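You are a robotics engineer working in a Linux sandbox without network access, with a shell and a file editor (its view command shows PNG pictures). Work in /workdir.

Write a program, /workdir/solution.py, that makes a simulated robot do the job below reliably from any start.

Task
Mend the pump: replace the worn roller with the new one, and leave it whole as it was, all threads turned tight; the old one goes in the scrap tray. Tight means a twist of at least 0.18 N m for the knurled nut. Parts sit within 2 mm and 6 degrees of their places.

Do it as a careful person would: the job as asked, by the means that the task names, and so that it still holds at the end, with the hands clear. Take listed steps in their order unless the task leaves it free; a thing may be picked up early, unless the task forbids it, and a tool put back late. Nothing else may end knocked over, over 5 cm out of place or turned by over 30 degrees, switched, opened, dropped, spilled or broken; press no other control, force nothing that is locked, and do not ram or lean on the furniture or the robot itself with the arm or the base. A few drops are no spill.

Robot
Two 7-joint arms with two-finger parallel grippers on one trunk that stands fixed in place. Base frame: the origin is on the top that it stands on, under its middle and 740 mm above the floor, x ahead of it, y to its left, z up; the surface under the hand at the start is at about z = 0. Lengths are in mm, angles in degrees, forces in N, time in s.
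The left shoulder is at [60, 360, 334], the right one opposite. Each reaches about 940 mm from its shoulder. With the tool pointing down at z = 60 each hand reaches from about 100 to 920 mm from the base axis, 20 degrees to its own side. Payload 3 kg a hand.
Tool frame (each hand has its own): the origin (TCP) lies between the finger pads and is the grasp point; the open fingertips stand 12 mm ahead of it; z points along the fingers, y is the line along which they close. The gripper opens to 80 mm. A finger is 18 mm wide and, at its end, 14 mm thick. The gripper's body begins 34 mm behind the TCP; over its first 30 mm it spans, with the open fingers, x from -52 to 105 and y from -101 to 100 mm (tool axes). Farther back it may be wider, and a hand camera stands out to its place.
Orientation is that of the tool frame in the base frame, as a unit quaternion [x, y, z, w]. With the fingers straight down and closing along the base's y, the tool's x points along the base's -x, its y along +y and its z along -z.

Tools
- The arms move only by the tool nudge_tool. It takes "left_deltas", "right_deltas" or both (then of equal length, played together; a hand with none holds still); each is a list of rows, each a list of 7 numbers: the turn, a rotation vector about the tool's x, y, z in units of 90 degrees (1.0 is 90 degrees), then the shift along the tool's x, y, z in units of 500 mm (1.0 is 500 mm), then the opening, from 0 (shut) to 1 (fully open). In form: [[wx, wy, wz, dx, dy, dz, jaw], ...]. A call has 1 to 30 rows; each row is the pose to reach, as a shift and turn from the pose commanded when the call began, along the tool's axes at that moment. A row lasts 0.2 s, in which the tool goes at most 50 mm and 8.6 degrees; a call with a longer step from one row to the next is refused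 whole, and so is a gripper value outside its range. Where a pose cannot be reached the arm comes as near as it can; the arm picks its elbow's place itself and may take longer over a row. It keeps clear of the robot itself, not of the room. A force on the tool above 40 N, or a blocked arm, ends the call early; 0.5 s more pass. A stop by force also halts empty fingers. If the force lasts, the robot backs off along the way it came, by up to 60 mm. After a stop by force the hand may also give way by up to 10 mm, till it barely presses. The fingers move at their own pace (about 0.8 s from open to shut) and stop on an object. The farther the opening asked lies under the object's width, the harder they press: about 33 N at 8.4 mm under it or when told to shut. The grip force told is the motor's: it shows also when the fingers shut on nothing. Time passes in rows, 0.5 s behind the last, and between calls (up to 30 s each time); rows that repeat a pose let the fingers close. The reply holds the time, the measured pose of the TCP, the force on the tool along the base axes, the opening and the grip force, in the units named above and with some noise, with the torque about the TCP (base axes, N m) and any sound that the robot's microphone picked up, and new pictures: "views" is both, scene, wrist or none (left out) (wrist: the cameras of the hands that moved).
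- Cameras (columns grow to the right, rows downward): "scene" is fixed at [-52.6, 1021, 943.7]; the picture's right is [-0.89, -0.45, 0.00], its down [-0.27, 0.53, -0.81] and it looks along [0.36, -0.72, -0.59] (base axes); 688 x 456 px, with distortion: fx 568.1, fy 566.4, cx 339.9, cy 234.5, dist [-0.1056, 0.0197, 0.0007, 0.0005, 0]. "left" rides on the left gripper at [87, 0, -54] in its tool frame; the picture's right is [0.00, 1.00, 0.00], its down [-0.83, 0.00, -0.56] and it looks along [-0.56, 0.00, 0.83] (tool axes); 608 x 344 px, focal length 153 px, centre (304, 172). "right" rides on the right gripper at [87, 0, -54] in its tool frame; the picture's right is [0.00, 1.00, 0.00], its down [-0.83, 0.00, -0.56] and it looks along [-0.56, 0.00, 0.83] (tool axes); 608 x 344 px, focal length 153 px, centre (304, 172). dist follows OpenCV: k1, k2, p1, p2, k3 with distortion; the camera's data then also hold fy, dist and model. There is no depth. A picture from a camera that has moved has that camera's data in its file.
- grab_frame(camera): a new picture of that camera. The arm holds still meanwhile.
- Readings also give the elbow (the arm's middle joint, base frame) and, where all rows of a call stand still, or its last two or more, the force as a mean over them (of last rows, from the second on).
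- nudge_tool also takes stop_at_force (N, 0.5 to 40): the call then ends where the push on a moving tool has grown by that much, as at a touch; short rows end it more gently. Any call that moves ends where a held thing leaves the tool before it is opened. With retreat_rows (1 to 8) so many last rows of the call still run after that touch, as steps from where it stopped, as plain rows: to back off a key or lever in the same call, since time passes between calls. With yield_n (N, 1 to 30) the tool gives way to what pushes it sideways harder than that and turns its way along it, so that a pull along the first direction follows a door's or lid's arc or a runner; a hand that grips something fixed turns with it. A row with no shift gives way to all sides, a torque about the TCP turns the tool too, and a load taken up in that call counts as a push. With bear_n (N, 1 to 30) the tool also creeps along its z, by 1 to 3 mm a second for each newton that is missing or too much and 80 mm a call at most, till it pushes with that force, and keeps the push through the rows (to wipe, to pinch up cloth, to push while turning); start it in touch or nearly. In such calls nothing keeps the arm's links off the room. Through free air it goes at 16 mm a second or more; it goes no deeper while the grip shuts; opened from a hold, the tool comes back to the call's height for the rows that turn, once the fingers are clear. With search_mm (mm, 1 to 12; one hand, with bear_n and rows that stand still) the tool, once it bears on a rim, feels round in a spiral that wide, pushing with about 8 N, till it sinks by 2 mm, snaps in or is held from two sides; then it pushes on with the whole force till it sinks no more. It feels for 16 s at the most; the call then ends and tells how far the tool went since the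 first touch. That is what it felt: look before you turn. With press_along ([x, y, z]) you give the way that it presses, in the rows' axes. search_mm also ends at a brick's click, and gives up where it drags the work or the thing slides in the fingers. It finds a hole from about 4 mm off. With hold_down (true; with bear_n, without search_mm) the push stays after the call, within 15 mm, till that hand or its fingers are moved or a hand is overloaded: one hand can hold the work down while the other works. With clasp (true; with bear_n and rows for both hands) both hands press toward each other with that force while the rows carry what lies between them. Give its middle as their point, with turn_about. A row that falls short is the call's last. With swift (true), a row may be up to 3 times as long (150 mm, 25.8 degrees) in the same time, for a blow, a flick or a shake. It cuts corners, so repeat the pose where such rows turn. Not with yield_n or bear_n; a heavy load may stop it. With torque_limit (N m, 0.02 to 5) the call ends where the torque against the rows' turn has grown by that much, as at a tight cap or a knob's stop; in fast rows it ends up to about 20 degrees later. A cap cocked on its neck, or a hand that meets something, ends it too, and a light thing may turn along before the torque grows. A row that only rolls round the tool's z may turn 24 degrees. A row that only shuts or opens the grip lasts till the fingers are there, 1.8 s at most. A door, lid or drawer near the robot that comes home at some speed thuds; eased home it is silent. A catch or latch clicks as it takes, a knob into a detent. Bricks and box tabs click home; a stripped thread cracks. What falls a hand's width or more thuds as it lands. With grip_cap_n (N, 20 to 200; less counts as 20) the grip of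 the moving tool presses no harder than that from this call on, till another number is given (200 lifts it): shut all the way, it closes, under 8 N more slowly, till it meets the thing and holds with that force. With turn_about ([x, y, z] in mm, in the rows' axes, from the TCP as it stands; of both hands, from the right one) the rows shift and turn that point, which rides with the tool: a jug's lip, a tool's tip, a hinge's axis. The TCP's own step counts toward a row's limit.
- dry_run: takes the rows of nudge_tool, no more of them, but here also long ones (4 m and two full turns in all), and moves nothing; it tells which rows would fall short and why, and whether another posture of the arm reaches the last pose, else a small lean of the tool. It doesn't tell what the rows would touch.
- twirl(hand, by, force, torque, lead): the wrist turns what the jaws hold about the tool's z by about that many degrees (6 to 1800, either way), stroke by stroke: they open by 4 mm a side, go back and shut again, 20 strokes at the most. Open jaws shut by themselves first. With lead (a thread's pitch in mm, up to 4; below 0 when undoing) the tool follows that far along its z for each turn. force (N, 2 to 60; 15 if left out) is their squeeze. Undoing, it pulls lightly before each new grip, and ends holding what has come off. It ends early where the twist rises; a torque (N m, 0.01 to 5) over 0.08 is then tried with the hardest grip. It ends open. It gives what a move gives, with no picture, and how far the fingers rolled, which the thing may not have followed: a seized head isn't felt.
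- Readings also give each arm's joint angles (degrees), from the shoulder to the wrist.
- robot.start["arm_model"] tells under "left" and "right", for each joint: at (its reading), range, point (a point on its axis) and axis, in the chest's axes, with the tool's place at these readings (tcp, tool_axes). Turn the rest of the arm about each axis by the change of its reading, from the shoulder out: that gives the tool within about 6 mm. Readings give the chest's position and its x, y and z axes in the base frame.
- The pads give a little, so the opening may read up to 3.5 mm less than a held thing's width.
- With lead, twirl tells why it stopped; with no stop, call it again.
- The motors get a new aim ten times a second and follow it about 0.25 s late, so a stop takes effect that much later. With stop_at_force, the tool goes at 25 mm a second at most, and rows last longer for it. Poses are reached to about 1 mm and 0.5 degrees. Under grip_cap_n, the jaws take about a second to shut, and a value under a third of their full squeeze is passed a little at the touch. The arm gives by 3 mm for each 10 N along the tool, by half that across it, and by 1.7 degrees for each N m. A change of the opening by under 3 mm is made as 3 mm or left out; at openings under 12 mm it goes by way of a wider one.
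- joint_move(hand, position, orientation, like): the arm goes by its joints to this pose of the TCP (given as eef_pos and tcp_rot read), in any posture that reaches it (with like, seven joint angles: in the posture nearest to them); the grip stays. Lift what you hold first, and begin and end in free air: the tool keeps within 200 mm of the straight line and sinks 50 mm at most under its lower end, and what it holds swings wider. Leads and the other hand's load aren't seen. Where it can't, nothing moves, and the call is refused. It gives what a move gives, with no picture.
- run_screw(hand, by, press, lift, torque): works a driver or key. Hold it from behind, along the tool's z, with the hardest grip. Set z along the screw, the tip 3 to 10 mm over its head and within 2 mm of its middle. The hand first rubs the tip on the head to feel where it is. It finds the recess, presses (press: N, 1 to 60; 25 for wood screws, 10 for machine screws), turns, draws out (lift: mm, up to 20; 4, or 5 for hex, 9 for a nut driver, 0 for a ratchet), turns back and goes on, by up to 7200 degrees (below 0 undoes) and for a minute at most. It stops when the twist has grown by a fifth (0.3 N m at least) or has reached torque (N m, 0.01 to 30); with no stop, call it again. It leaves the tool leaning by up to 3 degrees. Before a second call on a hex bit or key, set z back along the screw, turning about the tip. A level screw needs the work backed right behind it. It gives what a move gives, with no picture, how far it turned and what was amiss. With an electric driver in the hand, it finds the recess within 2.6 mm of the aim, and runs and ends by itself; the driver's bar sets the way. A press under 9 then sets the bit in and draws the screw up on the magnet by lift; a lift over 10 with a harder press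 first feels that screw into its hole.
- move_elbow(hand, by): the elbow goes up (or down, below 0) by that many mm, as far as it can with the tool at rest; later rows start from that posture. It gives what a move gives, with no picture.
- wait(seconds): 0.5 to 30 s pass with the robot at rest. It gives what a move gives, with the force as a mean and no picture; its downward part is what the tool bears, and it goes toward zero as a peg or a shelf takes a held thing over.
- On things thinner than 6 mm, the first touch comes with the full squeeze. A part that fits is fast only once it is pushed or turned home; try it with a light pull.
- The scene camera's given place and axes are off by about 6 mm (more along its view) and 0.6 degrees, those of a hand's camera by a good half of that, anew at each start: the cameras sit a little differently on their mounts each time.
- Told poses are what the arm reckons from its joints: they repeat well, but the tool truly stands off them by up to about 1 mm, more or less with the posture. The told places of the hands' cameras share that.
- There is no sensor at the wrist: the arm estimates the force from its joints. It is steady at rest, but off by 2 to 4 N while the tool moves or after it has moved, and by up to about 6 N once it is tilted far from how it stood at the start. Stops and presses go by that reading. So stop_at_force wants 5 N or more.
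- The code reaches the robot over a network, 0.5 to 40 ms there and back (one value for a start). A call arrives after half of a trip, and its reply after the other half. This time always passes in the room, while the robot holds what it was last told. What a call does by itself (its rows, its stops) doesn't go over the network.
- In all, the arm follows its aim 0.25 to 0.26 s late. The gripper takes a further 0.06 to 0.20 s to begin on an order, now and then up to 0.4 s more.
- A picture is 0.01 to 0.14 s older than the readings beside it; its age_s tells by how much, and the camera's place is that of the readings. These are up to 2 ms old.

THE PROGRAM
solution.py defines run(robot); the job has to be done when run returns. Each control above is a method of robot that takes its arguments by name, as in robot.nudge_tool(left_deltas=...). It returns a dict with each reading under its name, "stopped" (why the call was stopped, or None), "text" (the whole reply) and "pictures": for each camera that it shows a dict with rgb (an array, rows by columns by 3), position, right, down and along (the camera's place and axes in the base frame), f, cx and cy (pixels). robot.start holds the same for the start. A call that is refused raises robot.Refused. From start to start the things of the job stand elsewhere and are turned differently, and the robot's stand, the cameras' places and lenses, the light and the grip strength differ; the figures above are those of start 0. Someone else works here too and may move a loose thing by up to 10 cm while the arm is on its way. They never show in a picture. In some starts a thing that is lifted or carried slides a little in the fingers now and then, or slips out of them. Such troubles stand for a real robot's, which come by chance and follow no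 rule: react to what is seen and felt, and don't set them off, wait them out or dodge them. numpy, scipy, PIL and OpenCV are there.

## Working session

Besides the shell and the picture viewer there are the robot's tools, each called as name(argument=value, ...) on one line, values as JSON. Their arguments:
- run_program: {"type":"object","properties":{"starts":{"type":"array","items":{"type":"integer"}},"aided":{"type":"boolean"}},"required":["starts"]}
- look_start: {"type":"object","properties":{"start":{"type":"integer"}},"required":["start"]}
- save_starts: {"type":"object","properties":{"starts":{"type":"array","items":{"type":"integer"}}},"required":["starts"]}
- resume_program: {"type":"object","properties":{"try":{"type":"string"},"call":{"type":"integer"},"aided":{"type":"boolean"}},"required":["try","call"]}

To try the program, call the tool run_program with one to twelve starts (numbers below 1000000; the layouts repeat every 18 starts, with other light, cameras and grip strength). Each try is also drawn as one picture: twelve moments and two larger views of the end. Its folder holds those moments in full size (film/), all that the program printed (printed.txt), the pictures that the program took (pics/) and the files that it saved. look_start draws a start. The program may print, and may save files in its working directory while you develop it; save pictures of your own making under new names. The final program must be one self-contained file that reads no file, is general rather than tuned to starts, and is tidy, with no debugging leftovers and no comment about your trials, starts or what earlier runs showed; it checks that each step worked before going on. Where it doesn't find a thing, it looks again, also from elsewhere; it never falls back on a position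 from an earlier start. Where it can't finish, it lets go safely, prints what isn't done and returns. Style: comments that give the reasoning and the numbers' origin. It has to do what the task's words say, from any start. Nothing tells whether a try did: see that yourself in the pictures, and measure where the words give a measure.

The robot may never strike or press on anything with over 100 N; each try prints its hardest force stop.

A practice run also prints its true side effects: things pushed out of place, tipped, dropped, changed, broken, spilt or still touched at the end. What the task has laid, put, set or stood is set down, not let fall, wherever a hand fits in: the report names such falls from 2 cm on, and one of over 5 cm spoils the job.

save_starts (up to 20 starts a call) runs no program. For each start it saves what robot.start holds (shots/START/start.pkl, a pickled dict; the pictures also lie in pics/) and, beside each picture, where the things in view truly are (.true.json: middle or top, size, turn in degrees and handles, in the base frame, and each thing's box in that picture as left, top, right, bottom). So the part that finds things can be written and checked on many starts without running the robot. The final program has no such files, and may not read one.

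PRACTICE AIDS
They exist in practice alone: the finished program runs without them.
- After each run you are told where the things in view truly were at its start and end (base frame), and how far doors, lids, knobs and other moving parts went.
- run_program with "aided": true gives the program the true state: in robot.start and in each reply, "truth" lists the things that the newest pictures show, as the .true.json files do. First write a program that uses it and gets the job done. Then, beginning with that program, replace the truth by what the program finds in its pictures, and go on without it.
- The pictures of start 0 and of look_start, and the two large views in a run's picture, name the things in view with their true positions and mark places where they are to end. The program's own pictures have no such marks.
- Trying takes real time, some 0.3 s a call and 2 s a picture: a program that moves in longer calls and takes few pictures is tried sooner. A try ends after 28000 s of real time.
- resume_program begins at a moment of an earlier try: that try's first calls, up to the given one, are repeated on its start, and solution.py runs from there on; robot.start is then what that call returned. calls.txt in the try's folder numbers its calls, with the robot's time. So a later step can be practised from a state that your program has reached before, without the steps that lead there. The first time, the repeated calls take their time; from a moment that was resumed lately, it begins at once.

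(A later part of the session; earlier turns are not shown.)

```bash
cd /workdir && cat src/70_job.py | sed -n 1,420p
```

```text
# ------------------------------------------------------------------- the job

HOVER = 180.0       # a part hangs up to 25 mm under the TCP, and the nuts' tops are at 135
CARRY = 215.0       # a move by the joints may sink by 50
HIGH = 330.0        # the leaflet is 265 tall
TIGHT = 0.25        # N m; 0.18 is asked for, and the fingers slip on the knurl at about 0.35
THREAD, PITCH = 6.0, 1.0    # mm from a nut's seat to the end of its thread, and for each turn
# Places to look down from, for the left arm; the right one takes their mirror images.
LOOKOUTS = ((420, 200), (420, -130), (330, 40), (430, 420), (300, -250))


class Job:
    def __init__(self, robot):
        self.arms = [Arm(robot, "left"), Arm(robot, "right")]
        self.scene = Scene()

    # -------------------------------------------------------- getting about

    def rise(self, height):
        arm = self.arm
        if arm.pose.p[2] < HOVER - 20:
            arm.move(at_height(arm.pose, HOVER), step=25)
        if arm.pose.p[2] < height - 5:
            arm.move(arm.within_reach(at_height(arm.pose, height)))

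    def travel(self, goal):
        """Goes up, across over everything, and down to a pose that is itself in free air."""
        arm = self.arm
        if flat_distance(arm.pose.p, goal.p) > 30 or angle_between(arm.pose, goal) > 20:
            obstacles = self.scene.obstacles()
            tall = obstacles[obstacles[:, 2] > 140]
            clear = all(arm.room(at_height(tool, CARRY - 20), arm.opening, tall, arm.load) > 20
                        for tool in arm.path(goal, 30)[:-1])
            height = CARRY if clear else HIGH
            self.rise(height)
            arm.swing(arm.within_reach(at_height(goal, max(goal.p[2], height))))
        if not arm.is_at(goal, 3, 1.5):
            arm.move(goal, step=30)

    def park(self):
        self.rise(HIGH)
        self.arm.park(self.scene.pump.pose.p)

    def best_arm(self, *points, keep=10.0):
        """The present arm if it has that margin at all the points, else the better one."""
        return max(self.arms, key=lambda arm: min(arm.margin(*points), keep + 1) + 5 * (arm is self.arm))

    def serves(self, arm, point):
        """Whether an arm reaches a point, or comes about as near to it as the other one does."""
        return arm.margin(point) > min(max(other.margin(point) for other in self.arms), -9) - 5

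    def use(self, arm):
        """Goes on with this arm."""
        if arm is not self.arm:
            self.park()
            self.arm = arm
            arm.circle(0)
            self.scene.map_table(next(self.lookouts()))
        if not arm.mount.known:
            self.calibrate()

    # ------------------------------------------------------------ looking

    def observe(self):
        view = self.arm.look()
        return view, self.scene.update(view)

    def lookouts(self):
        """Yields views of the table from high up, one place after another."""
        for x, y in LOOKOUTS:
            self.rise(HIGH)
            self.arm.swing(hand_pose((x, y * self.arm.sign, HIGH), 0, 34))
            view = self.arm.look()
            view.tints()
            self.scene.update(view)
            yield view

    def survey(self):
        """Finds pump, tray and new roller, maps the free table from at least three places, and picks an arm."""
        scene, idle = self.scene, self.arms[1]
        idle.circle(75 * idle.sign)
        views = []
        for view in self.lookouts():
            views.append(view)
            scene.track(scene.new, view)
            missing = [thing.name for thing in (scene.pump, scene.tray, scene.new) if thing.pose is None]
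            if len(views) >= 3 and not missing:
                break
        else:
            raise Trouble("not found: " + ", ".join(missing))
        for view in views:
            scene.map_table(view)
        places = [self.place_of(nut).p for nut in scene.nuts]
        arm = self.best_arm(*places, scene.new.pose.p, scene.tray.pose.p, keep=60)
        self.use(arm if arm.margin(*places) > 20 else self.best_arm(scene.pump.pose.p, keep=200))
        for arm in self.arms:
            if arm is not self.arm:
                arm.park(scene.pump.pose.p)

    def calibrate(self):
        """Finds how the hand camera truly sits, from views round the pump.

        Each view is added to the fit as it comes, so that the next one starts close to its edges.
        """
        arm, pump = self.arm, self.scene.pump
        for _ in range(3):
            views = []
            for z, spin in ((260, 90), (170, 90), (170, 55), (170, 10), (170, -40), (170, -90)):
                point = arm.within_reach(hand_pose(pump.pose.p + z * UP, 0)).p
                self.travel(hand_pose(point, arm.easy_yaw(point) + spin))
                views.append(arm.look())
                if len(views) == 1:
                    self.scene.track(pump, views[0])
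                pump.pose, share = fit(views, pump.solids, at_height(pump.pose, 0), STANDING, (),
                                       (8, 6, 4, 3, 2, 2), arm.mount)
            if share > 0.7:
                arm.mount.known = True
                return
            arm.mount.error[:] = 0
            self.find(pump)
        raise Trouble("the views of the pump do not agree")

    def find(self, thing):
        """Looks for a thing that is not where it was, from high up."""
        if not any(self.scene.track(thing, view) for view in self.lookouts()):
            raise Trouble(f"the {thing.name} is nowhere to be seen")

    def approach(self, thing, goal):
        """Goes over a pose that was planned for a thing. Returns the view from there, unless the thing has moved."""
        before = thing.pose
        self.travel(at_height(goal, HOVER))
        view, seen = self.observe()
        if thing not in seen and not self.scene.track(thing, view):
            self.find(thing)
        elif is_near(thing.pose, before):
            return view
        return None

    def over_pump(self, plan):
        """Goes over the pose that `plan` gives on the pump, till a view from there finds the pump in place."""
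        for _ in range(5):
            view = self.approach(self.scene.pump, plan())
            if view:
                return view
        raise Trouble("the pump does not stay in one place")

    def lift_of(self, part):
        """How far over its seat a part is, as a view from above shows it; infinite if it is not there."""
        scene = self.scene
        view = self.over_pump(lambda: self.arm.pose)
        scene.set_mounted(part, False)
        others = [(scene.pump.solids, scene.pump.pose)]
        scene.set_mounted(part, True)
        guesses = [raised(self.place_of(part), z) for z in (0, 3, 6)]
        pose, share = best_fit(view, part.solids, guesses, (0.2, 0.2, 10, 0, 0, 0), others)
        return pose.p[2] - self.place_of(part).p[2] if share >= part.trust else np.inf

    def recover(self, part):
        """Finds a part that has got away: back on its pins or studs, or wherever it has fallen."""
        arm, scene = self.arm, self.scene
        part.held = part.pose = None
        arm.set_fingers(part.opening)
        arm.call("wait", seconds=3)     # it bounces and rolls
        self.rise(HOVER)
        scene.set_mounted(part, flat_distance(arm.pose.p, self.place_of(part).p) < 20)
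        part.lift = self.lift_of(part) if part.mounted else np.inf
        part.fallen, part.judged_from = part.lift > THREAD + 5, np.inf
        if part.fallen:
            scene.set_mounted(part, False)
            if not scene.track(part, self.observe()[0]):
                self.find(part)

    # ------------------------------------------------------- taking hold

    def place_of(self, part):
        return self.scene.pump.pose @ part.seat

    def lean_for(self, arm, part):
        """The hand's pitch on a part: none, but on a nut out of reach enough to bring the wrist back into it."""
        if part not in self.scene.nuts:
            return 0.0
        radius = arm.polar(self.place_of(part).p)[1]
        excess = radius - np.clip(radius, NEAR, FAR)
        # Each degree moves the wrist by 2.3 mm at the ends of a stroke; from 15 on the camera would meet the pump.
        return 0.0 if abs(excess) < 5 else float(-np.sign(excess) * np.clip(abs(excess) / 2.3, 5, 15))

    def turns_at_pump(self, arm, part):
        """The hand's yaws on a part, in its own frame, that the wrist can take at the part's place."""
        yaws = np.arange(90, 450, part.period or 180)
        rolls = [abs(arm.roll(self.place_of(part) @ part.grasp(yaw))) for yaw in yaws]
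        return [yaw for roll, yaw in sorted(zip(rolls, yaws)) if roll < ROLL_RANGE]

    def close_on(self, part, grasp):
        """Comes in round a part along the fingers and shuts them. Tells whether it is held."""
        arm = self.arm
        start = backed(grasp, -grasp.inverse()(arm.pose.p)[2])
        arm.settle(start)
        if not arm.feel(grasp) and arm.is_at(grasp, 5, 3):
            arm.settle(grasp)
            arm.set_fingers(0)
            if part.explains(arm.gap):
                return True
            arm.set_fingers(part.opening)
        arm.move(start, step=15)
        return False

    def note_held(self, part, pose):
        """Notes that the part, which lay at this pose, is now in the middle between the pads."""
        held = self.arm.pose.inverse() @ pose
        held.p[1] -= held((0, 0, part.length / 2))[1]
        self.arm.load, part.held = part, held
        part.fallen, part.judged_from = not is_upright(pose), np.inf
        self.scene.set_mounted(part, False)

    def take_off(self, part, target):
        """Takes a part off its pins or studs, if possible with an arm that also reaches the target."""
        point = self.place_of(part).p
        arm = self.best_arm(point, target, keep=5)
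        self.use(arm if arm.margin(point) > 0 else self.best_arm(point))
        if part in self.scene.nuts:
            return self.unscrew(part)
        arm = self.arm
        for _ in range(2):
            arm.set_fingers(part.opening)
            yaw = self.turns_at_pump(arm, part)[0]
            self.over_pump(lambda: self.place_of(part) @ part.grasp(yaw))
            place = raised(self.place_of(part), part.lift)
            if self.close_on(part, place @ part.grasp(yaw)):
                self.note_held(part, place)
                if arm.feel(at_height(arm.pose, part.entry + part.grip + 5), force=30):
                    raise Trouble(f"the {part.name} sticks on the pump")
                return
        raise Lost(f"the {part.name} could not be gripped")

    def suits(self, arm, part, held):
        """Whether a part with this pose in the tool frame can go onto the pump without a new grip."""
        hold = held.inverse()
        return (abs(hand_pitch(hold) - self.lean_for(arm, part)) < 6
                and (not part.period or abs(wrap(hand_yaw(hold) - 90, part.period)) < 12))

    def grasps(self, arm, part, pose):
        """The ways to take a loose part: the tool's pose, the part's pose, and a cost for the handling to come."""
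        if is_upright(pose):
            fitting, lean = self.turns_at_pump(arm, part), self.lean_for(arm, part)
            for pitch, yaw in itertools.product((lean, 15, -15, 30, PITCH_UP), range(90, 450, 15)):
                grasp = part.grasp(yaw, pitch)
                cost = 30 * (part.period and yaw not in fitting) if self.suits(arm, part, grasp.inverse()) else 50
                yield pose @ grasp, pose, cost + abs(pitch - lean) / 5
        else:
            # The cost is the tilt that it keeps, beyond what the best grasp would leave.
            for tool, alike, askew in part.tipped_grasps(pose):
                held = tool.inverse() @ alike
                kept = (hand_pose((0, 0, 0), 0, righting(held, hand_pitch(tool))) @ held).tilt
                yield tool, alike, kept - max(pose.tilt - (PITCH_UP - PITCH_DOWN), 0) + askew

    def plan_grasp(self, arm, part, pose, obstacles, failed=()):
        """An arm's best grasp on a loose part: its merit, the tool's pose, and the part's pose in the tool frame.

        The merit is up to 20 for room, less the costs. Grasps like the failed ones come last.
        """
        options = [(cost + arm.strain(tool) + 40 * sum(angle_between(tool, f) < 20 for f in failed), tool, alike)
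                   for tool, alike, cost in self.grasps(arm, part, pose)]
        best = -np.inf, None, None
        for cost, tool, alike in sorted(options, key=lambda option: option[0]):
            if 20 - cost <= best[0]:
                break
            room = arm.room(tool, part.opening, obstacles)
            # The errors of sight and of the arm can use up 4 mm.
            merit = min(room, 20) - 20 * max(4 - room, 0) - cost
            if room > 0 and merit > best[0]:
                best = merit, tool, tool.inverse() @ alike
        return best

    def pick_up(self, part, target):
        """Takes a loose part, if possible with an arm that also reaches the target."""
        failed = []

        def plan(arm):
            return self.plan_grasp(arm, part, part.pose, self.scene.obstacles(part), failed)

        for _ in range(8):
            # Each change of arms, and each handing over by way of the table, is one more chance to lose it.
            self.use(max(self.arms, key=lambda a: plan(a)[0] + 25 * (a is self.arm) + 60 * self.serves(a, target)))
            arm, (_, grasp, _) = self.arm, plan(self.arm)
            if grasp is None:
                raise Trouble(f"there is no room for the hand round the {part.name}")
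            arm.set_fingers(part.opening)
            if not self.approach(part, backed(grasp, 40)):
                continue
            (_, grasp, held), before = plan(arm), part.pose
            if grasp is None:
                continue
            self.travel(at_height(backed(grasp, 40), HOVER))
            if not arm.feel(backed(grasp, 40), step=10):
                # A last look with the fingertips just short of it.
                if not (self.scene.track(part, arm.look()) and is_near(part.pose, before)):
                    continue
                grasp = part.pose @ before.inverse() @ grasp
                if self.close_on(part, grasp):
                    self.note_held(part, grasp @ held)
                    arm.move(raised(arm.pose, 30), step=10)
                    return
            failed.append(grasp)
        raise Trouble(f"the {part.name} could not be picked up")

    def measure_hold(self, part, view):
        """Finds how the part sits in the fingers. The pads fix its y; it may slide or swing between them."""
        if part.fallen:
            return      # it is only set down again, and looked at then
        view, spread = view.from_tool(), (2, 0.3, 1, 0.5, 2, 4 if part.period else 0)
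        stayed = fit([view], part.solids, part.held, spread)
        slid = best_fit(view, part.solids, [Pose((x, 0, z), turn("y", swing)) @ part.held for x in (-4, 0, 4)
                                            for z in (0, 3, 6, 9) for swing in (-16, -8, 0, 8, 16)], spread)
        pose, share = slid if slid[1] > stayed[1] + 0.1 else stayed
        if share >= part.trust:
            part.held = pose

    def bring(self, part, target, well_held=lambda: True):
        """Gets a part upright into the hand of an arm that reaches the target, by way of the table if need be."""
        for _ in range(7):
            if part.mounted:
                self.take_off(part, target)
            elif part.held is None:
                self.pick_up(part, target)
            arm = self.arm if self.serves(self.arm, target) else self.best_arm(target)
            if arm is self.arm and not part.fallen and well_held():
                return
            self.set_aside(part, arm, target)
        raise Trouble(f"the {part.name} could not be brought to its place")

    # ------------------------------------------------------ putting down

    def tool_for(self, part, point, spin):
        """The tool's pose with the held part at a point, as upright as the hand's pitch allows.

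        The wrist is rolled by `spin` from its middle.
        """
        tool = hand_pose(point, self.arm.easy_yaw(point) + spin, righting(part.held, hand_pitch(self.arm.pose)))
        return Pose(point) @ part.resting(tool.R @ part.held.R) @ part.held.inverse()

    def free_spot(self, part, taker, near, avoid):
        """The tool's pose at a place on the table with room to set the part down and to take it again."""
        arm, scene, obstacles = self.arm, self.scene, self.scene.obstacles(part)
        # The wall behind the table, and the shoulders, are given a wide berth.
        points = [p for p in FLOOR[::2, ::2][scene.free[::2, ::2]]
                  if p[0] < 550 and all(flat_distance(p, a.shoulder) > 280 for a in self.arms)
                  and min(arm.margin(p), taker.margin(p)) > 40 and all(flat_distance(p, a) > 60 for a in avoid)
                  and not is_over(scene.pump, p, (130, 100)) and not is_over(scene.tray, p, (90, 75))]

        def appeal(point):
            """Open table round a place keeps the part in reach of the hand even if it rolls or is moved."""
            gaps = np.linalg.norm(obstacles[:, :2] - point[:2], axis=1) + 70 * (obstacles[:, 2] < 32)
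            return min(gaps.min() - part.hull[:, 0].max() / 2, 145) - 0.2 * flat_distance(point, near)

        best, most = None, -60.0
        for point in sorted(points, key=appeal, reverse=True):
            for spin in (0, 30, -30, 60, -60, 90, -90, 120, -120):
                tool = self.tool_for(part, point, spin)
                room = arm.room(tool, part.opening, obstacles, part)
                merit = min(room, 30) - 10 - arm.strain(tool)
                if room > 5 and merit > most:
                    merit = min(merit, self.plan_grasp(taker, part, part.settled(tool @ part.held), obstacles)[0])
                    if merit > 13:
                        return tool
                    if merit > most:
                        best, most = tool, merit
        if best is None:
            raise Trouble(f"no room on the table for the {part.name}")
        return best

    def lay_down(self, part, goal):
        """Lowers the held part until it bears, lets go, and sees where it stands.

        Keeps hold, and tells so, if it does not bear at the expected height.
        """
        arm = self.arm
        arm.move(at_height(goal, HOVER))
        if arm.feel(raised(goal, 10), step=10) or not arm.feel(raised(goal, -15), step=2, force=6):
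            arm.move(raised(arm.pose, 30), step=15)
            return False
        part.pose = part.settled(goal @ part.held)
        self.release(part)
        if not self.scene.track(part, arm.look()):
            self.recover(part)
        return True

    def release(self, part):
        self.arm.set_fingers(part.opening)
        part.held = None
        self.arm.move(raised(self.arm.pose, 35), step=12)

    def set_aside(self, part, taker, near):
        """Stands the held part on a free piece of table, where the arm `taker` can fetch it."""
        arm, scene, avoid = self.arm, self.scene, []
        for _ in range(6):
            spot = self.free_spot(part, taker, near, avoid)
            point = (spot @ part.held).p * (1, 1, 0)
            self.travel(at_height(spot, HOVER))
            view, _ = self.observe()
            self.measure_hold(part, view)
            spot = self.tool_for(part, point, hand_yaw(spot) - arm.easy_yaw(point))
            # Someone may have put something there since the table was mapped.
            shown, bare = scene.table_in(view)
            outline_there = (spot @ part.held)(part.hull)[:, :2]
            in_way = sum(np.linalg.norm(outline_there - cell[:2], axis=1).min() < 22 for cell in FLOOR[shown & ~bare])
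            if in_way <= 2 and arm.room(spot, part.opening, scene.obstacles(part), part) > 3 and self.lay_down(part, spot):
                return
            avoid.append(point)
        raise Trouble(f"the {part.name} could not be set down")

    def put_by(self, part):
        """Takes a part off the pump and stands it on the table."""
        point = self.place_of(part).p
        self.bring(part, point)
        self.set_aside(part, self.arm, point)

    def plan_scrap(self, part):
```

```bash
cd /workdir && cat src/70_job.py | sed -n 420,622p
```

```text
    def plan_scrap(self, part):
        """The tool's pose for standing a roller in the tray: near its middle, with room for the hand."""
        tray, obstacles = self.scene.tray, self.scene.obstacles(part)
        points = tray.pose([(x, y, TRAY_FLOOR) for x in (-20, 0, 20) for y in (-8, 0, 8)])
        return max((self.tool_for(part, point, spin) for point in points for spin in range(-120, 121, 15)),
                   key=lambda tool: min(self.arm.room(tool, part.opening, obstacles), 14) - self.arm.strain(tool) / 2
                   - flat_distance(tool.p, tray.pose.p) / 10)

    def scrap(self, part):
        """Takes a roller off the pump and stands it in the tray."""
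        tray = self.scene.tray
        for _ in range(6):
            self.bring(part, tray.pose.p)
            view = self.approach(tray, self.plan_scrap(part))
            if view:
                self.measure_hold(part, view)
                goal = self.plan_scrap(part)
                self.travel(at_height(goal, HOVER))
                if self.lay_down(part, goal) and is_over(tray, part.pose.p, (55, 40)):
                    return
        raise Trouble(f"the {part.name} could not be stood in the tray")

    # ----------------------------------------------------------- fitting

    def plan_fit(self, part):
        """The tool's pose with the held part at its place; turned as it was, if the wrist allows."""
        place, hold = self.place_of(part), part.held.inverse()
        if part in self.scene.nuts:
            return self.tool_for(part, place.p, self.stroke(part)[0])
        if not part.period:
            # The fingers pass between the two good rollers and the hose only when they close along x.
            return min((place @ Pose.level(0, 0, 0, yaw - hand_yaw(hold)) @ hold for yaw in (90, 270)),
                       key=self.arm.strain)
        tools = [place @ Pose.level(0, 0, 0, spin) @ hold for spin in range(0, 360, part.period)]
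        return tools[0] if abs(self.arm.roll(tools[0])) < ROLL_RANGE + 10 else min(tools, key=self.arm.strain)

    def put_on(self, part, lift):
        """Threads the part onto its pins or studs, down to about `lift` mm over its seat."""
        def well_held():
            return self.suits(self.arm, part, part.held)

        for attempt in range(7):
            self.bring(part, self.place_of(part).p, well_held)
            arm = self.arm
            self.measure_hold(part, self.over_pump(lambda: self.plan_fit(part)))
            if not well_held():
                continue
            goal = self.plan_fit(part)
            above = raised(goal, part.entry - part.seat.p[2] + 6)
            arm.move(above, step=15)
            arm.settle(above, 0.35)
            arm.feel(raised(goal, -4), step=2)
            # If it has started on, or a new aim has not helped, the hand feels its way further.
            if arm.pose.p[2] > goal.p[2] + lift + 2.2 and (attempt or arm.pose.p[2] < above.p[2] - 10):
                arm.play([arm.pose] * 3, bear_n=10, search_mm=4)
            if arm.pose.p[2] <= goal.p[2] + lift + 2.2:
                self.release(part)
                self.scene.set_mounted(part, True)
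                return
            arm.feel(at_height(arm.pose, above.p[2] + 2), force=30)
            if attempt % 2:
                self.set_aside(part, arm, goal.p)   # for a fresh grip
        raise Trouble(f"the {part.name} does not go onto the pump")

    def install(self, part, lift=0.0):
        """Puts a part on, and sees that it has come down to `lift` mm over its seat."""
        for _ in range(3):
            self.put_on(part, lift)
            part.lift = min(self.lift_of(part), lift + 5)
            if part.lift < lift + 1.7:
                return
        raise Trouble(f"the {part.name} does not sit down in its place")

    # -------------------------------------------------------------- nuts

    def stroke(self, nut):
        """The middle of the wrist's strokes on a nut, as a roll, and their length in degrees.

        A leaning hand has to keep its lean pointing at the shoulder, or near that.
        """
        return (-self.arm.sign * ROLL_MIDDLE, 100.0) if self.lean_for(self.arm, nut) else (0.0, 160.0)

    def nut_grasp(self, nut, way):
        """The tool's pose at the start of a stroke that way (1 undoes)."""
        point = self.place_of(nut).p + (nut.grip + np.clip(nut.lift, 0, THREAD)) * UP
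        middle, length = self.stroke(nut)
        return hand_pose(point, self.arm.easy_yaw(point) + middle - way * length / 2, self.lean_for(self.arm, nut))

    def grip_nut(self, nut, way):
        for _ in range(2):
            self.arm.set_fingers(nut.opening)
            self.over_pump(lambda: self.nut_grasp(nut, way))
            if self.close_on(nut, self.nut_grasp(nut, way)):
                return
        raise Lost(f"{nut.name} could not be gripped")

    def turn_nut(self, nut, degrees, **options):
        """Turns the gripped nut and counts its travel. Tells whether the turn was stopped."""
        arm, before = self.arm, hand_yaw(self.arm.pose)
        stopped = arm.twist(degrees, self.lean_for(arm, nut), **options)
        nut.lift += PITCH * wrap(hand_yaw(arm.pose) - before) / 360
        return stopped

    def regrip(self, nut, way):
        """Opens the fingers, takes the wrist back to the start of its stroke and shuts them again."""
        arm, start = self.arm, self.nut_grasp(nut, way)
        arm.set_fingers(nut.width + 11)
        if not arm.twist(wrap(hand_yaw(start) - hand_yaw(arm.pose)), self.lean_for(arm, nut)):
            arm.settle(start, 1.0)
            arm.set_fingers(0)
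        if not nut.explains(arm.gap):
            self.grip_nut(nut, way)

    def unscrew(self, nut):
        """Undoes a nut and ends holding it."""
        arm, length, stops = self.arm, self.stroke(nut)[1], 0
        self.grip_nut(nut, 1)
        while nut.lift < 3 * THREAD and stops < 4:
            stops += bool(self.turn_nut(nut, length))
            # A pull of 8 N tells whether it is off, and does not lift the pump.
            if nut.lift > THREAD + 0.3:
                start = arm.pose
                if not arm.feel(raised(start, 6), step=1):
                    self.note_held(nut, Pose(arm.pose.p - nut.grip * UP))
                    arm.feel(raised(start, 16), force=15)
                    return
                arm.play([start] * 2)
            self.regrip(nut, 1)
        raise Trouble(f"{nut.name} does not come off")

    def tighten(self, nut):
        """Runs a nut down and turns it tight."""
        length, stops = self.stroke(nut)[1], 0
        self.grip_nut(nut, -1)
        for _ in range(int(THREAD / PITCH * 360 / length) + 25):
            stopped = self.turn_nut(nut, -length, torque_limit=TIGHT)
            # The arm's own friction can feign a stop, so only three in a row at the seat count.
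            stops = stops + 1 if stopped and nut.lift < 0.2 else 0
            self.regrip(nut, -1)
            if stops == 3:
                # A new grip can turn the nut back a little, so the last turn goes on till the fingers slip.
                self.turn_nut(nut, -80)
                break
        self.release(nut)
        if stops < 3:
            raise Trouble(f"{nut.name} does not get tight")

    def screw_on(self, nut):
        """Puts a nut on its stud, tightens it, and sees that it has come down to the bridge."""
        self.install(nut, THREAD)
        nut.lift = THREAD
        for _ in range(3):
            self.tighten(nut)
            nut.lift = min(self.lift_of(nut), THREAD)
            if nut.lift < 1.2:
                return
        raise Trouble(f"{nut.name} does not come down to the bridge")

    # --------------------------------------------------------- the whole

    def steps(self):
        """The repair as the leaflet shows it: what each step is, its method, and its part."""
        scene = self.scene
        return [*((f"take off the {part.name}", self.put_by, part) for part in (*scene.nuts, scene.bridge, scene.plate)),
                ("scrap the worn roller", self.scrap, scene.worn),
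                *((f"fit the {part.name}", self.install, part) for part in (scene.new, scene.plate, scene.bridge)),
                *((f"tighten the {nut.name}", self.screw_on, nut) for nut in scene.nuts)]

    def persist(self, step, part):
        """Does a step. If its part gets away, it is found again and the step is taken up from there."""
        for _ in range(4):
            try:
                return step(part)
            except Lost:
                self.recover(part)
        raise Trouble(f"the {part.name} keeps getting away")

    def withdraw(self):
        """Sets down what the hand still holds, and takes the hand away from the work."""
        arm = self.arm
        with contextlib.suppress(Trouble):
            if arm.load is not None:
                self.set_aside(arm.load, arm, arm.pose.p)
        with contextlib.suppress(Trouble):
            if arm.load is not None:
                arm.feel(at_height(arm.pose, 15))
        with contextlib.suppress(Trouble):
            arm.set_fingers(min(arm.gap + 12, 80))
            self.rise(HIGH)
            arm.circle(90 * arm.sign)


def run(robot):
    job = Job(robot)
    steps = job.steps()
    try:
        job.survey()
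        while steps:
            job.persist(*steps[0][1:])
            del steps[0]
    except Trouble as trouble:
        print(f"Stopped: {trouble}. Not done: {'; '.join(step[0] for step in steps)}.")
    job.withdraw()
```

```bash
cd /workdir && cat src/60_arm.py src/50_scene.py
```

```text
# ---------------------------------------------------------------------- arms

class Trouble(Exception):
    """A step could not be done."""


class Lost(Trouble):
    """A part has slipped out of the fingers, or is not where they shut."""


class Refused(Trouble):
    """The robot would not take an order."""


# From the robot's arm model: the links' lengths, the angles by which their offsets bend them,
# and the wrist's place behind the TCP and beside the tool's axis, and its size.
SHOULDER_Z, UPPER_ARM, FOREARM, UPPER_BEND, FORE_BEND = 334.0, 326.6, 392.8, 14.63, 12.13
WRIST_BACK, WRIST_ASIDE, WRIST_RADIUS = 207.0, 88.0, 78.0
# With the tool pointing down the elbow meets its stops at 300 and 807 mm from the shoulder. The last
# joint turns 164 degrees either way from its middle at -45. Plans leave some of both unused.
NEAR, FAR = 315.0, 785.0
ROLL_MIDDLE, ROLL_RANGE = -45.0, 135.0
SQUEEZE = 50.0      # N; the parts are all metal or solid plastic


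def wrist(tool):
    return tool((0, 0, -WRIST_BACK))


class Arm:
    """One arm: its latest readings, and moves to poses of the base frame."""

    def __init__(self, robot, side):
        self.robot, self.side = robot, side
        self.sign = 1 if side == "left" else -1
        self.shoulder = np.array([60.0, 360.0 * self.sign, 0.0])
        self.mount = Mount()
        self.load = None
        self.read(robot.start)
        self.opening = min(self.gap, 80.0)

    def read(self, reply):
        side = self.side
        self.pose = Pose(reply[f"{side}_eef_pos"], Rotation.from_quat(reply[f"{side}_tcp_rot"]).as_matrix())
        self.gap = reply[f"{side}_finger_gap"]
        self.joints = reply[f"{side}_joint angles"]

    def call(self, tool, **arguments):
        try:
            reply = getattr(self.robot, tool)(**arguments)
        except self.robot.Refused as refusal:
            raise Refused(f"the robot refused {tool}: {refusal}") from refusal
        self.read(reply)
        if self.load is not None and ("left the tool" in (reply["stopped"] or "") or not self.load.explains(self.gap)):
            raise Lost(f"the {self.load.name} slipped out of the fingers")
        return reply

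    def look(self):
        picture = self.robot.grab_frame(camera=self.side)["pictures"][self.side]
        return View(picture, self.mount, self.pose, self.gap)

    # ------------------------------------------------------------- reach

    def polar(self, point):
        return heading(point - self.shoulder), flat_distance(point, self.shoulder)

    def margin(self, *points):
        """How far inside the arm's reach the worst of the points lies."""
        return min(min(radius - NEAR, FAR - radius) for _, radius in map(self.polar, points))

    def within_reach(self, tool):
        """The pose moved toward or away from the shoulder as far as needed, and kept off the other one."""
        azimuth, radius = self.polar(wrist(tool))
        farthest = WRIST_ASIDE + np.sqrt((FAR - WRIST_ASIDE) ** 2 - (wrist(tool)[2] - SHOULDER_Z) ** 2)
        out = turn("z", azimuth)[:, 0]
        point = tool.p + (np.clip(radius, NEAR, farthest) - radius) * out
        while flat_distance(point, self.shoulder * (1, -1, 1)) < 250:
            point = point - 10 * out
        return Pose(point, tool.R)

    def roll(self, tool):
        """How far from its middle the last joint would stand with the tool at this pose."""
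        return wrap(self.sign * (hand_yaw(tool) - self.polar(tool.p)[0]) - ROLL_MIDDLE)

    def easy_yaw(self, point):
        return self.polar(point)[0] + self.sign * ROLL_MIDDLE

    def strain(self, tool):
        """A cost for planning: a few points for a roll of the wrist, many beyond the arm's range."""
        roll = abs(self.roll(tool))
        # The sixth joint ends at -33, and pointing the tool back at the shoulder takes from it.
        inward = -np.degrees(np.arcsin(tool.R[:, 2] @ turn("z", self.polar(tool.p)[0])[:, 0]))
        beyond = max(-self.margin(wrist(tool)), 0) + max(inward - self.posture(tool)[5] - 25, 0)
        return roll / 20 + 100 * (roll > ROLL_RANGE) + 3 * beyond

    def room(self, tool, opening, obstacles, load=None):
        """The least distance between hand or wrist, come down to this pose, and the obstacles.

        The hand is a few boxes (x0, x1, y0, y1, front) that reach back without end: fingertips,
        knuckles, body, cable, camera, flange. Heights are known best, so room ahead counts threefold.
        """
        half = opening / 2
        boxes = [(-10, 10, -half - 15, half + 15, 12), (-11, 11, -half - 28, half + 28, -10),
                 (-30, 30, -102, 102, -34), (-52, 0, -40, 40, -45), (0, 106, -20, 20, -38), (-90, 90, -90, 90, -105)]
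        if load is not None:
            low, high = np.sort(load.held(load.hull), 0)[[0, -1]]
            boxes.append((low[0], high[0], low[1], high[1], high[2]))
        near = obstacles[np.abs(obstacles[:, :2] - tool.p[:2]).max(1) < 170 + 3 * lean_of(tool)]
        # A leaning hand passes under the top of what is tall, and would meet its side.
        if lean_of(tool) > 10:
            near = np.vstack([near[near[:, 2] > drop] - drop * UP for drop in range(0, 270, 30)])
        x, y, z = tool.inverse()(near).T
        gaps = [np.max([x0 - x, x - x1, y0 - y, y - y1, 3 * (z - front)], 0) for x0, x1, y0, y1, front in boxes]
        # The wrist is a ball on the shoulder's side of the tool's axis, and dips when the hand leans that way.
        side = np.cross(tool.R[:, 2], turn("z", self.polar(tool.p)[0])[:, 0])
        ball = wrist(tool) + WRIST_ASIDE * unit(np.cross(tool.R[:, 2], side))
        return np.min([*gaps, 3 * (np.linalg.norm(near - ball, axis=1) - WRIST_RADIUS)], initial=99.0)

    def posture(self, tool):
        """The joint angles for a pose with the elbow straight up, where it is clear of everything."""
        azimuth, radius = self.polar(wrist(tool))
        out, up = radius - WRIST_ASIDE, wrist(tool)[2] - SHOULDER_Z
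        span = np.hypot(out, up)

        def corner(a, b, opposite):
            return np.degrees(np.arccos(np.clip((a * a + b * b - opposite ** 2) / (2 * a * b), -1, 1)))

        shoulder = heading((up, out)) - corner(UPPER_ARM, span, FOREARM) - UPPER_BEND
        elbow = 180 + UPPER_BEND + FORE_BEND - corner(UPPER_ARM, FOREARM, span)
        return [-self.sign * azimuth, shoulder, 0, elbow, 0, 180 - shoulder - elbow, self.roll(tool) + ROLL_MIDDLE]

    # ------------------------------------------------------------- moves

    def path(self, goal, step):
        """Poses up to the goal: round the shoulder, and turning the way that the last joint allows."""
        start = self.pose
        (azimuth, radius), (last_azimuth, last_radius) = self.polar(start.p), self.polar(goal.p)
        swing, stretch, rise = last_azimuth - azimuth, last_radius - radius, goal.p[2] - start.p[2]
        spin = wrap(hand_yaw(goal) - hand_yaw(start))
        roll = self.joints[6] - ROLL_MIDDLE + self.sign * (spin - swing)
        spin += self.sign * (wrap(roll) - roll)
        lean = Rotation.from_matrix(start.R.T @ turn("z", -spin) @ goal.R).as_rotvec()
        length = np.linalg.norm([np.radians(swing) * max(radius, last_radius), stretch, rise])
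        count = int(max(length / step, (abs(spin) + np.degrees(np.linalg.norm(lean))) / 8)) + 1
        return [Pose(self.shoulder + turn("z", azimuth + t * swing) @ (radius + t * stretch, 0, start.p[2] + t * rise),
                     turn("z", t * spin) @ start.R @ Rotation.from_rotvec(t * lean).as_matrix())
                for t in np.arange(1, count + 1) / count]

    def nudge(self, steps, **options):
        """One call of nudge_tool, from rows of a turn in degrees and a shift in mm."""
        rows = [[*np.divide(spin, 90), *np.divide(shift, 500), self.opening / 80] for spin, shift in steps]
        return self.call("nudge_tool", views="none", **{f"{self.side}_deltas": np.array(rows).tolist()}, **options)

    def play(self, poses, **options):
        """Runs through the poses, from the measured one on. Tells whether a force stopped it."""
        base = self.pose
        for first in range(0, len(poses), 30):
            steps = [base.inverse() @ pose for pose in poses[first:first + 30]]
            reply = self.nudge([(Rotation.from_matrix(s.R).as_rotvec(degrees=True), s.p) for s in steps], **options)
            if reply["stopped"]:
                return True
            if "out of reach" in reply["text"]:
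                break
            base = base @ steps[-1]
        return False

    def is_at(self, goal, mm, degrees):
        return np.linalg.norm(self.pose.p - goal.p) < mm and angle_between(self.pose, goal) < degrees

    def move(self, goal, step=45.0):
        """A short move through free air."""
        for _ in range(3):
            if self.play(self.path(goal, step) + [goal]):
                raise Trouble(f"the {self.side} hand met something on its way")
            if self.is_at(goal, 6, 3):
                return
            self.call("move_elbow", hand=self.side, by=300)
        raise Trouble(f"the {self.side} arm does not reach {np.round(goal.p)}")

    def swing(self, goal):
        """A long move. It goes by the joints, since long turns by rows swing the elbow aside."""
        try:
            reply = self.call("joint_move", hand=self.side, position=goal.p.tolist(),
                              orientation=Rotation.from_matrix(goal.R).as_quat().tolist(),
                              like=[float(angle) for angle in self.posture(goal)])
        except Refused:
            return self.move(goal)
        if reply["stopped"]:
            raise Trouble(f"the {self.side} arm met something on its way")

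    def circle(self, azimuth):
        """Goes round the shoulder to an azimuth: over the leaflet, and well under the shelf on the wall."""
        start = self.polar(self.pose.p)[0]
        for angle in np.linspace(start, azimuth, int(abs(azimuth - start) / 60) + 2)[1:]:
            point = self.shoulder + turn("z", angle) @ (460, 0, 380)
            self.swing(hand_pose(point, self.easy_yaw(point)))

    def park(self, work):
        """Turns the shoulder's narrow back to the work, which leaves the other arm the most room."""
        self.circle(self.sign * np.clip(self.sign * heading(self.shoulder - work) % 360, 90, 155))

    def settle(self, goal, mm=0.8):
        """Takes out the last millimetre by which the arm misses a pose."""
        for _ in range(3):
            if self.is_at(goal, mm, mm):
                return
            self.play([goal, goal])

    def feel(self, goal, step=5.0, force=8.0):
        """A slow move that ends at a touch. Tells whether there was one."""
        return self.play(self.path(goal, step), stop_at_force=force)

    def twist(self, degrees, pitch, **options):
        """Turns a hand with this pitch about the upright through its TCP. Tells why that stopped, if it did."""
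        axis = hand_pose((0, 0, 0), 0, pitch).R[2]
        count = int(abs(degrees) / (8 if pitch else 18)) + 1
        return self.nudge([(axis * degrees * (i + 1) / count, np.zeros(3)) for i in range(count)], **options)["stopped"]

    def set_fingers(self, opening):
        self.load, self.opening = None, opening
        self.play([self.pose] * 2, grip_cap_n=SQUEEZE)


# ---------------------------------------------------------------- the things

class Thing:
    """Something on the table, and how it is recognised.

    `marks` lists its telltale patches: colour test, area in mm², and the patch's middle in the
    thing's frame. `period` is the turn after which it looks the same again (0: it is round).
    `trust` is the share of its outline that has to be found, and `spread` is as for `fit`.
    """

    def __init__(self, name, shape, marks, period, trust, spread=None):
        self.name, self.shape, self.marks, self.period, self.trust = name, shape, marks, period, trust
        self.spread = spread or (LEVEL if period else ROUND)
        self.solids = shape()
        self.pose = None

    def ways_to_lie(self):
        """For each way that it may lie now: its poses on the table at all turns that differ, and their spread."""
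        return [([Pose.level(0, 0, 0, yaw) for yaw in range(0, self.period or 1, 8)], self.spread)]

    def follow(self, view, others):
        """Refits it where it was last seen. Returns the share of its outline found there, or 0 if it is gone."""
        pose, share = fit([view], self.solids, self.pose, self.spread if is_upright(self.pose) else LEVEL, others)
        if share < self.trust:
            return 0.0
        self.pose = pose
        return share

    def search(self, view, others, places, least):
        """Tries it at the places that a function finds for its marks. Tells whether it fits one by that share."""
        results = []
        for looks, area, mark in self.marks:
            for point in places(looks, area, mark[2]):
                for poses, spread in self.ways_to_lie():
                    guesses = [Pose(point - pose(mark) * (1, 1, 0)) @ pose for pose in poses]
                    results.append(best_fit(view, self.solids, guesses, spread, others))
        if self.period == 360:
            # The pump looks much the same from behind.
            results += [fit([view], self.solids, pose @ Pose.level(0, 0, 0, 180), self.spread, others)
                        for pose, share in results if share > 0.5]
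        results = [r for r in results if r[1] >= least and shown_share(view, self.solids, r[0], others) > 0.4]
        if results:
            pose = max(results, key=lambda result: result[1])[0]
            # Of the turns that look alike, keep the one nearest to how it stood.
            if self.period and self.pose is not None and is_upright(pose):
                spin = self.pose.yaw - pose.yaw
                pose = pose @ Pose.level(0, 0, 0, spin - wrap(spin, self.period))
            self.pose = pose
        return bool(results)


# The hand can pitch this far before the camera, or the back of the gripper, meets the table.
PITCH_DOWN, PITCH_UP = -22.0, 50.0


def righting(held, present):
    """The hand's pitch that brings a part with this pose in the tool frame nearest to upright.

    No pitch helps unless the fingers close across the part's axis; the present one is kept then.
    """
    if abs(held.R[1, 2]) > 0.1:
        return present
    return float(np.clip(hand_pitch(held.inverse()), PITCH_DOWN, PITCH_UP))


class Part(Thing):
    """A loose part of the pump.

    It is held `grip` mm over its foot, where it is `width` wide, and taken with `play` mm beside
    each finger. Its foot belongs at `seat` on the pump, and is threaded onto its pins or studs at
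    `entry`. After a fall it may lie tipped about its x by one of `tilts`, and is then held `waist`
    mm from its foot. A `reversible` one is the same from both ends.
    """

    def __init__(self, name, shape, marks, period, trust, grip, width, play, seat, entry, tilts, waist,
                 reversible=False):
        super().__init__(name, shape, marks, period, trust)
        self.grip, self.width, self.play = grip, width, play
        self.seat, self.entry = Pose(seat), entry
        self.tilts, self.waist, self.reversible = tilts, waist, reversible
        self.hull = np.vstack([lifted(s.xy, z) for s in self.solids if s.planes is not None for z in (s.z0, s.z1)])
        self.length = self.hull[:, 2].max()
        self.mounted = True
        self.lift = 0.0             # how far over its seat it is while mounted
        self.fallen = False         # whether it may lie tipped
        self.judged_from = np.inf   # the distance of the nearest view that told how it lies
        self.held = None            # its pose in the tool frame while it is in the fingers

    @property
    def opening(self):
        """How far apart the fingers are set for it. Lying askew between them it takes more room."""
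        return self.width + 2 * self.play + 8 * self.fallen

    def explains(self, gap):
        """Whether shut fingers that stand this far apart can be holding it. The pads give by up to 3.5 mm."""
        return 11 < gap < self.opening - 4 if self.fallen else -4.5 < gap - self.width < 3

    def resting(self, R):
        """Its pose, turned like this, with its lowest point on the table."""
        return Pose(-(self.hull @ R.T)[:, 2].min() * UP, R)

    def settled(self, pose):
        """How it comes to lie when it is let go at this pose, touching what is under it."""
        tilt = min((0, *self.tilts), key=lambda tilt: abs(tilt - pose.tilt))
        yaw = heading(pose.R[:, 2]) - 90 if tilt else pose.yaw
        return Pose.level(*pose.p[:2], pose(self.hull)[:, 2].min(), yaw) @ self.resting(turn("x", -tilt))

    def ways_to_lie(self):
        ways = super().ways_to_lie()
        for tilt in self.tilts if self.fallen else ():
            rest = self.resting(turn("x", -tilt))
            ways.append(([Pose.level(0, 0, 0, yaw) @ rest for yaw in range(0, 360, 10)], LEVEL))
        return ways

    def grasp(self, yaw=90.0, pitch=0.0):
        """The tool's pose in the part's frame. At 90 the fingers close along the part's x."""
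        return hand_pose((0, 0, self.grip), yaw, pitch)

    def tipped_grasps(self, lying):
        """The ways to take it as it lies: the tool's pose, its own pose, and how far askew the fingers close.

        They close across its axis; on a round part also along it or at any angle between.
        """
        for pose in [lying] + self.reversible * [lying @ Pose(self.length * UP, turn("y", 180))]:
            for yaw in range(0, 360, 15):
                along = abs(hand_pose((0, 0, 0), pose.yaw + yaw).R[:, 1] @ pose.R[:, 2])
                if along < 0.02 or not self.period:
                    point = pose((0, 0, self.waist if along < 0.02 else self.length / 2))
                    # The corners of the fingertips are 15 mm from the TCP.
                    point[2] = max(point[2], pose(self.hull)[:, 2].min() + 17)
                    for pitch in (PITCH_DOWN, 0, 25, PITCH_UP):
                        yield hand_pose(point, pose.yaw + yaw, pitch), pose, abs(wrap(yaw, 90)) * (along > 0.02)


def make_parts():
    nuts = [Part(f"knurled nut {i + 1}", nut_shape, [(is_black, 550, (0, 0, 12))], 0, 0.55,
                 grip=17, width=25, play=8.5, seat=(x, 0, 117), entry=STUD_TOP, tilts=(54, 90, 180), waist=12)
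            for i, x in enumerate((-STUD_X, STUD_X))]
    bridge = Part("bridge", bridge_shape, [(is_brass, 600, (0, 0, 18))], 180, 0.55,
                  grip=22, width=27.5, play=8.75, seat=(0, 0, 109), entry=STUD_TOP, tilts=(93,), waist=23)
    plate = Part("roller plate", plate_shape, [(is_red, 2000, (0, 0, 5))], 120, 0.55,
                 grip=22, width=15, play=8.5, seat=(0, 0, 102), entry=PIN_TOP, tilts=(121,), waist=23)
    # The rollers are held at their very top: any lower, the gripper's body would meet the studs.
    roller = dict(grip=25, width=20.5, play=7.25, seat=(*PINS[0], 76), entry=PIN_TOP, tilts=(90,), waist=17,
                  reversible=True)
    worn = Part("worn roller", roller_shape, [(is_brown, 450, (0, 0, 15))], 0, 0.6, **roller)
    new = Part("new roller", roller_shape, [(is_white, 450, (0, 0, 18))], 0, 0.65, **roller)
    new.mounted = False
    return nuts, bridge, plate, worn, new


# The pump stands level, but the arm's own errors make it seem a little raised or tilted.
STANDING = (30, 30, 1.5, 0.3, 0.3, 20)
CELL = 10
FLOOR = grid(0, 700, -600, 600, CELL)


def is_over(thing, point, half):
    """Whether a point lies over a rectangle round a thing's middle."""
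    return bool(np.all(np.abs(thing.pose.inverse()(point)[:2]) < half))


class Scene:
    """Where everything is, and which of the table is free."""

    def __init__(self):
        self.nuts, self.bridge, self.plate, self.worn, self.new = make_parts()
        self.parts = [*self.nuts, self.bridge, self.plate, self.worn, self.new]
        self.pump = Thing("pump", pump_shape, [(is_brass, 600, (0, 0, 128)), (is_white, 28000, (0, 0, DECK))],
                          360, 0.6, STANDING)
        self.tray = Thing("scrap tray", tray_shape, [(is_red, 10800, (0, 0, 20))], 180, 0.6)
        self.free = np.zeros(FLOOR.shape[:2], bool)
        self.set_mounted(self.worn, True)

    def set_mounted(self, part, mounted):
        """Notes that a part has come off the pump or gone onto it."""
        part.mounted = mounted
        self.pump.solids = pump_shape() + [s for p in self.parts if p.mounted for s in p.shape(*p.seat.p)]

    def standing(self):
        """The things that stand on the table by themselves, as far as they have been found."""
        loose = [part for part in self.parts if not part.mounted and part.held is None]
        return [thing for thing in (self.pump, self.tray, *loose) if thing.pose is not None]

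    def others(self, view, but=None):
        """The (shape, pose) of all that may hide a thing in a view. The open tray hides next to nothing."""
        things = [(t.solids, t.pose) for t in self.standing() if t not in (but, self.tray)]
        return things + [(p.solids, view.tool @ p.held) for p in self.parts if p.held is not None and p is not but]

    def may_stand_at(self, point):
        """Whether a point is on the open table, as far as that has been mapped. The leaflet shows parts too."""
        return not self.free.any() or np.linalg.norm(FLOOR[self.free][:, :2] - point[:2], axis=1).min() < 2 * CELL

    def track(self, thing, view):
        """Finds a thing in a view: where it was, or else wherever it has been moved to or has fallen."""
        others, fallen = self.others(view, thing), thing in self.parts and thing.fallen
        share = 0.0 if thing.pose is None else thing.follow(view, others)
        # From afar an upturned part can pass for an upright one, so only as near a view may judge that anew.
        if share and not (fallen and np.linalg.norm(view.camera().p - thing.pose.p) < thing.judged_from + 20):
            return True

        def places(looks, area, z):
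            # The white roller is told from other white by the table round it.
            for point in patches(view, looks, area, z, others, alone=thing is self.new):
                if self.may_stand_at(point) and not (fallen and is_over(self.pump, point, (104, 74))):
                    yield point * (1, 1, 0) + TRAY_FLOOR * UP * (fallen and is_over(self.tray, point, (55, 40)))
            for point in patches(view, looks, area, DECK + z, others) if fallen else ():
                if is_over(self.pump, point, (100, 70)):
                    yield point - z * UP

        found = thing.search(view, others, places, max(thing.trust, share + 0.04)) or share > 0
        if found and fallen:
            thing.judged_from = np.linalg.norm(view.camera().p - thing.pose.p)
        return found

    def update(self, view):
        """Keeps up with the two big things, as far as a view shows the place where they were."""
        seen = []
        for thing in (self.pump, self.tray):
            if thing.pose is None or shown_share(view, thing.solids, thing.pose, self.others(view, thing)) > 0.4:
                seen += [thing] if self.track(thing, view) else []
        return seen

    def table_in(self, view):
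        """Which floor cells a view shows at all, and which of them as bare table."""
        points = FLOOR.reshape(-1, 3)
        shown = view.sees(points, self.others(view))
        table = cv2.medianBlur(is_table(*view.tints()).astype(np.uint8), 5)
        columns, rows = np.round(view.project(points[shown])).astype(int).T
        bare = np.zeros(len(points), bool)
        bare[shown] = table[rows, columns] > 0
        return shown.reshape(self.free.shape), bare.reshape(self.free.shape)

    def map_table(self, view):
        """Adds what a view from high up shows as table, or as taken by a known thing, to the free cells."""
        known = self.table_in(view)[1].astype(np.uint8)
        for thing in self.standing():
            outlines = [thing.pose(lifted(s.xy, 0)) for s in thing.solids if s.planes is not None]
            cells = np.round((np.vstack(outlines) - FLOOR[0, 0])[:, 1::-1] / CELL).astype(np.int32)
            taken = cv2.fillConvexPoly(np.zeros_like(known), cv2.convexHull(cells), 1)
            known |= cv2.dilate(taken, np.ones((7, 7)))
        self.free |= cv2.morphologyEx(known, cv2.MORPH_OPEN, np.ones((3, 3))) > 0

    def obstacles(self, but=None):
        """Points on top of everything that the hand has to keep off."""
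        points = []
        for thing in self.standing():
            if thing is not but:
                points += [thing.pose(solid.rim()) for solid in thing.solids]
        # What was never seen as table is taken for the leaflet. That leans away from the robot, rising by
        # at most 2 mm for each mm up to 265. Its sides are sheer, and up to 20 degrees off the x axis.
        taken = cv2.morphologyEx((~self.free).astype(np.uint8), cv2.MORPH_OPEN, np.ones((3, 3)))
        depth = np.zeros(taken.shape)
        for row in range(1, len(taken)):
            depth[row] = (depth[row - 1] + CELL) * taken[row]
        height = np.minimum(2 * cv2.dilate(depth, np.ones((3, 11))), 270)
        near = cv2.dilate(taken, np.ones((3, 5))) > 0
        points.append(np.c_[FLOOR[near][:, :2], height[near]])
        # The camera post and the arms' pedestals.
        for x, y, radius in ((0, 0, 50), (60, 360, 105), (60, -360, 105)):
            points += [lifted(ring([(x, y)], radius, 10)[0], z) for z in (60, 200)]
        return np.vstack(points)
```

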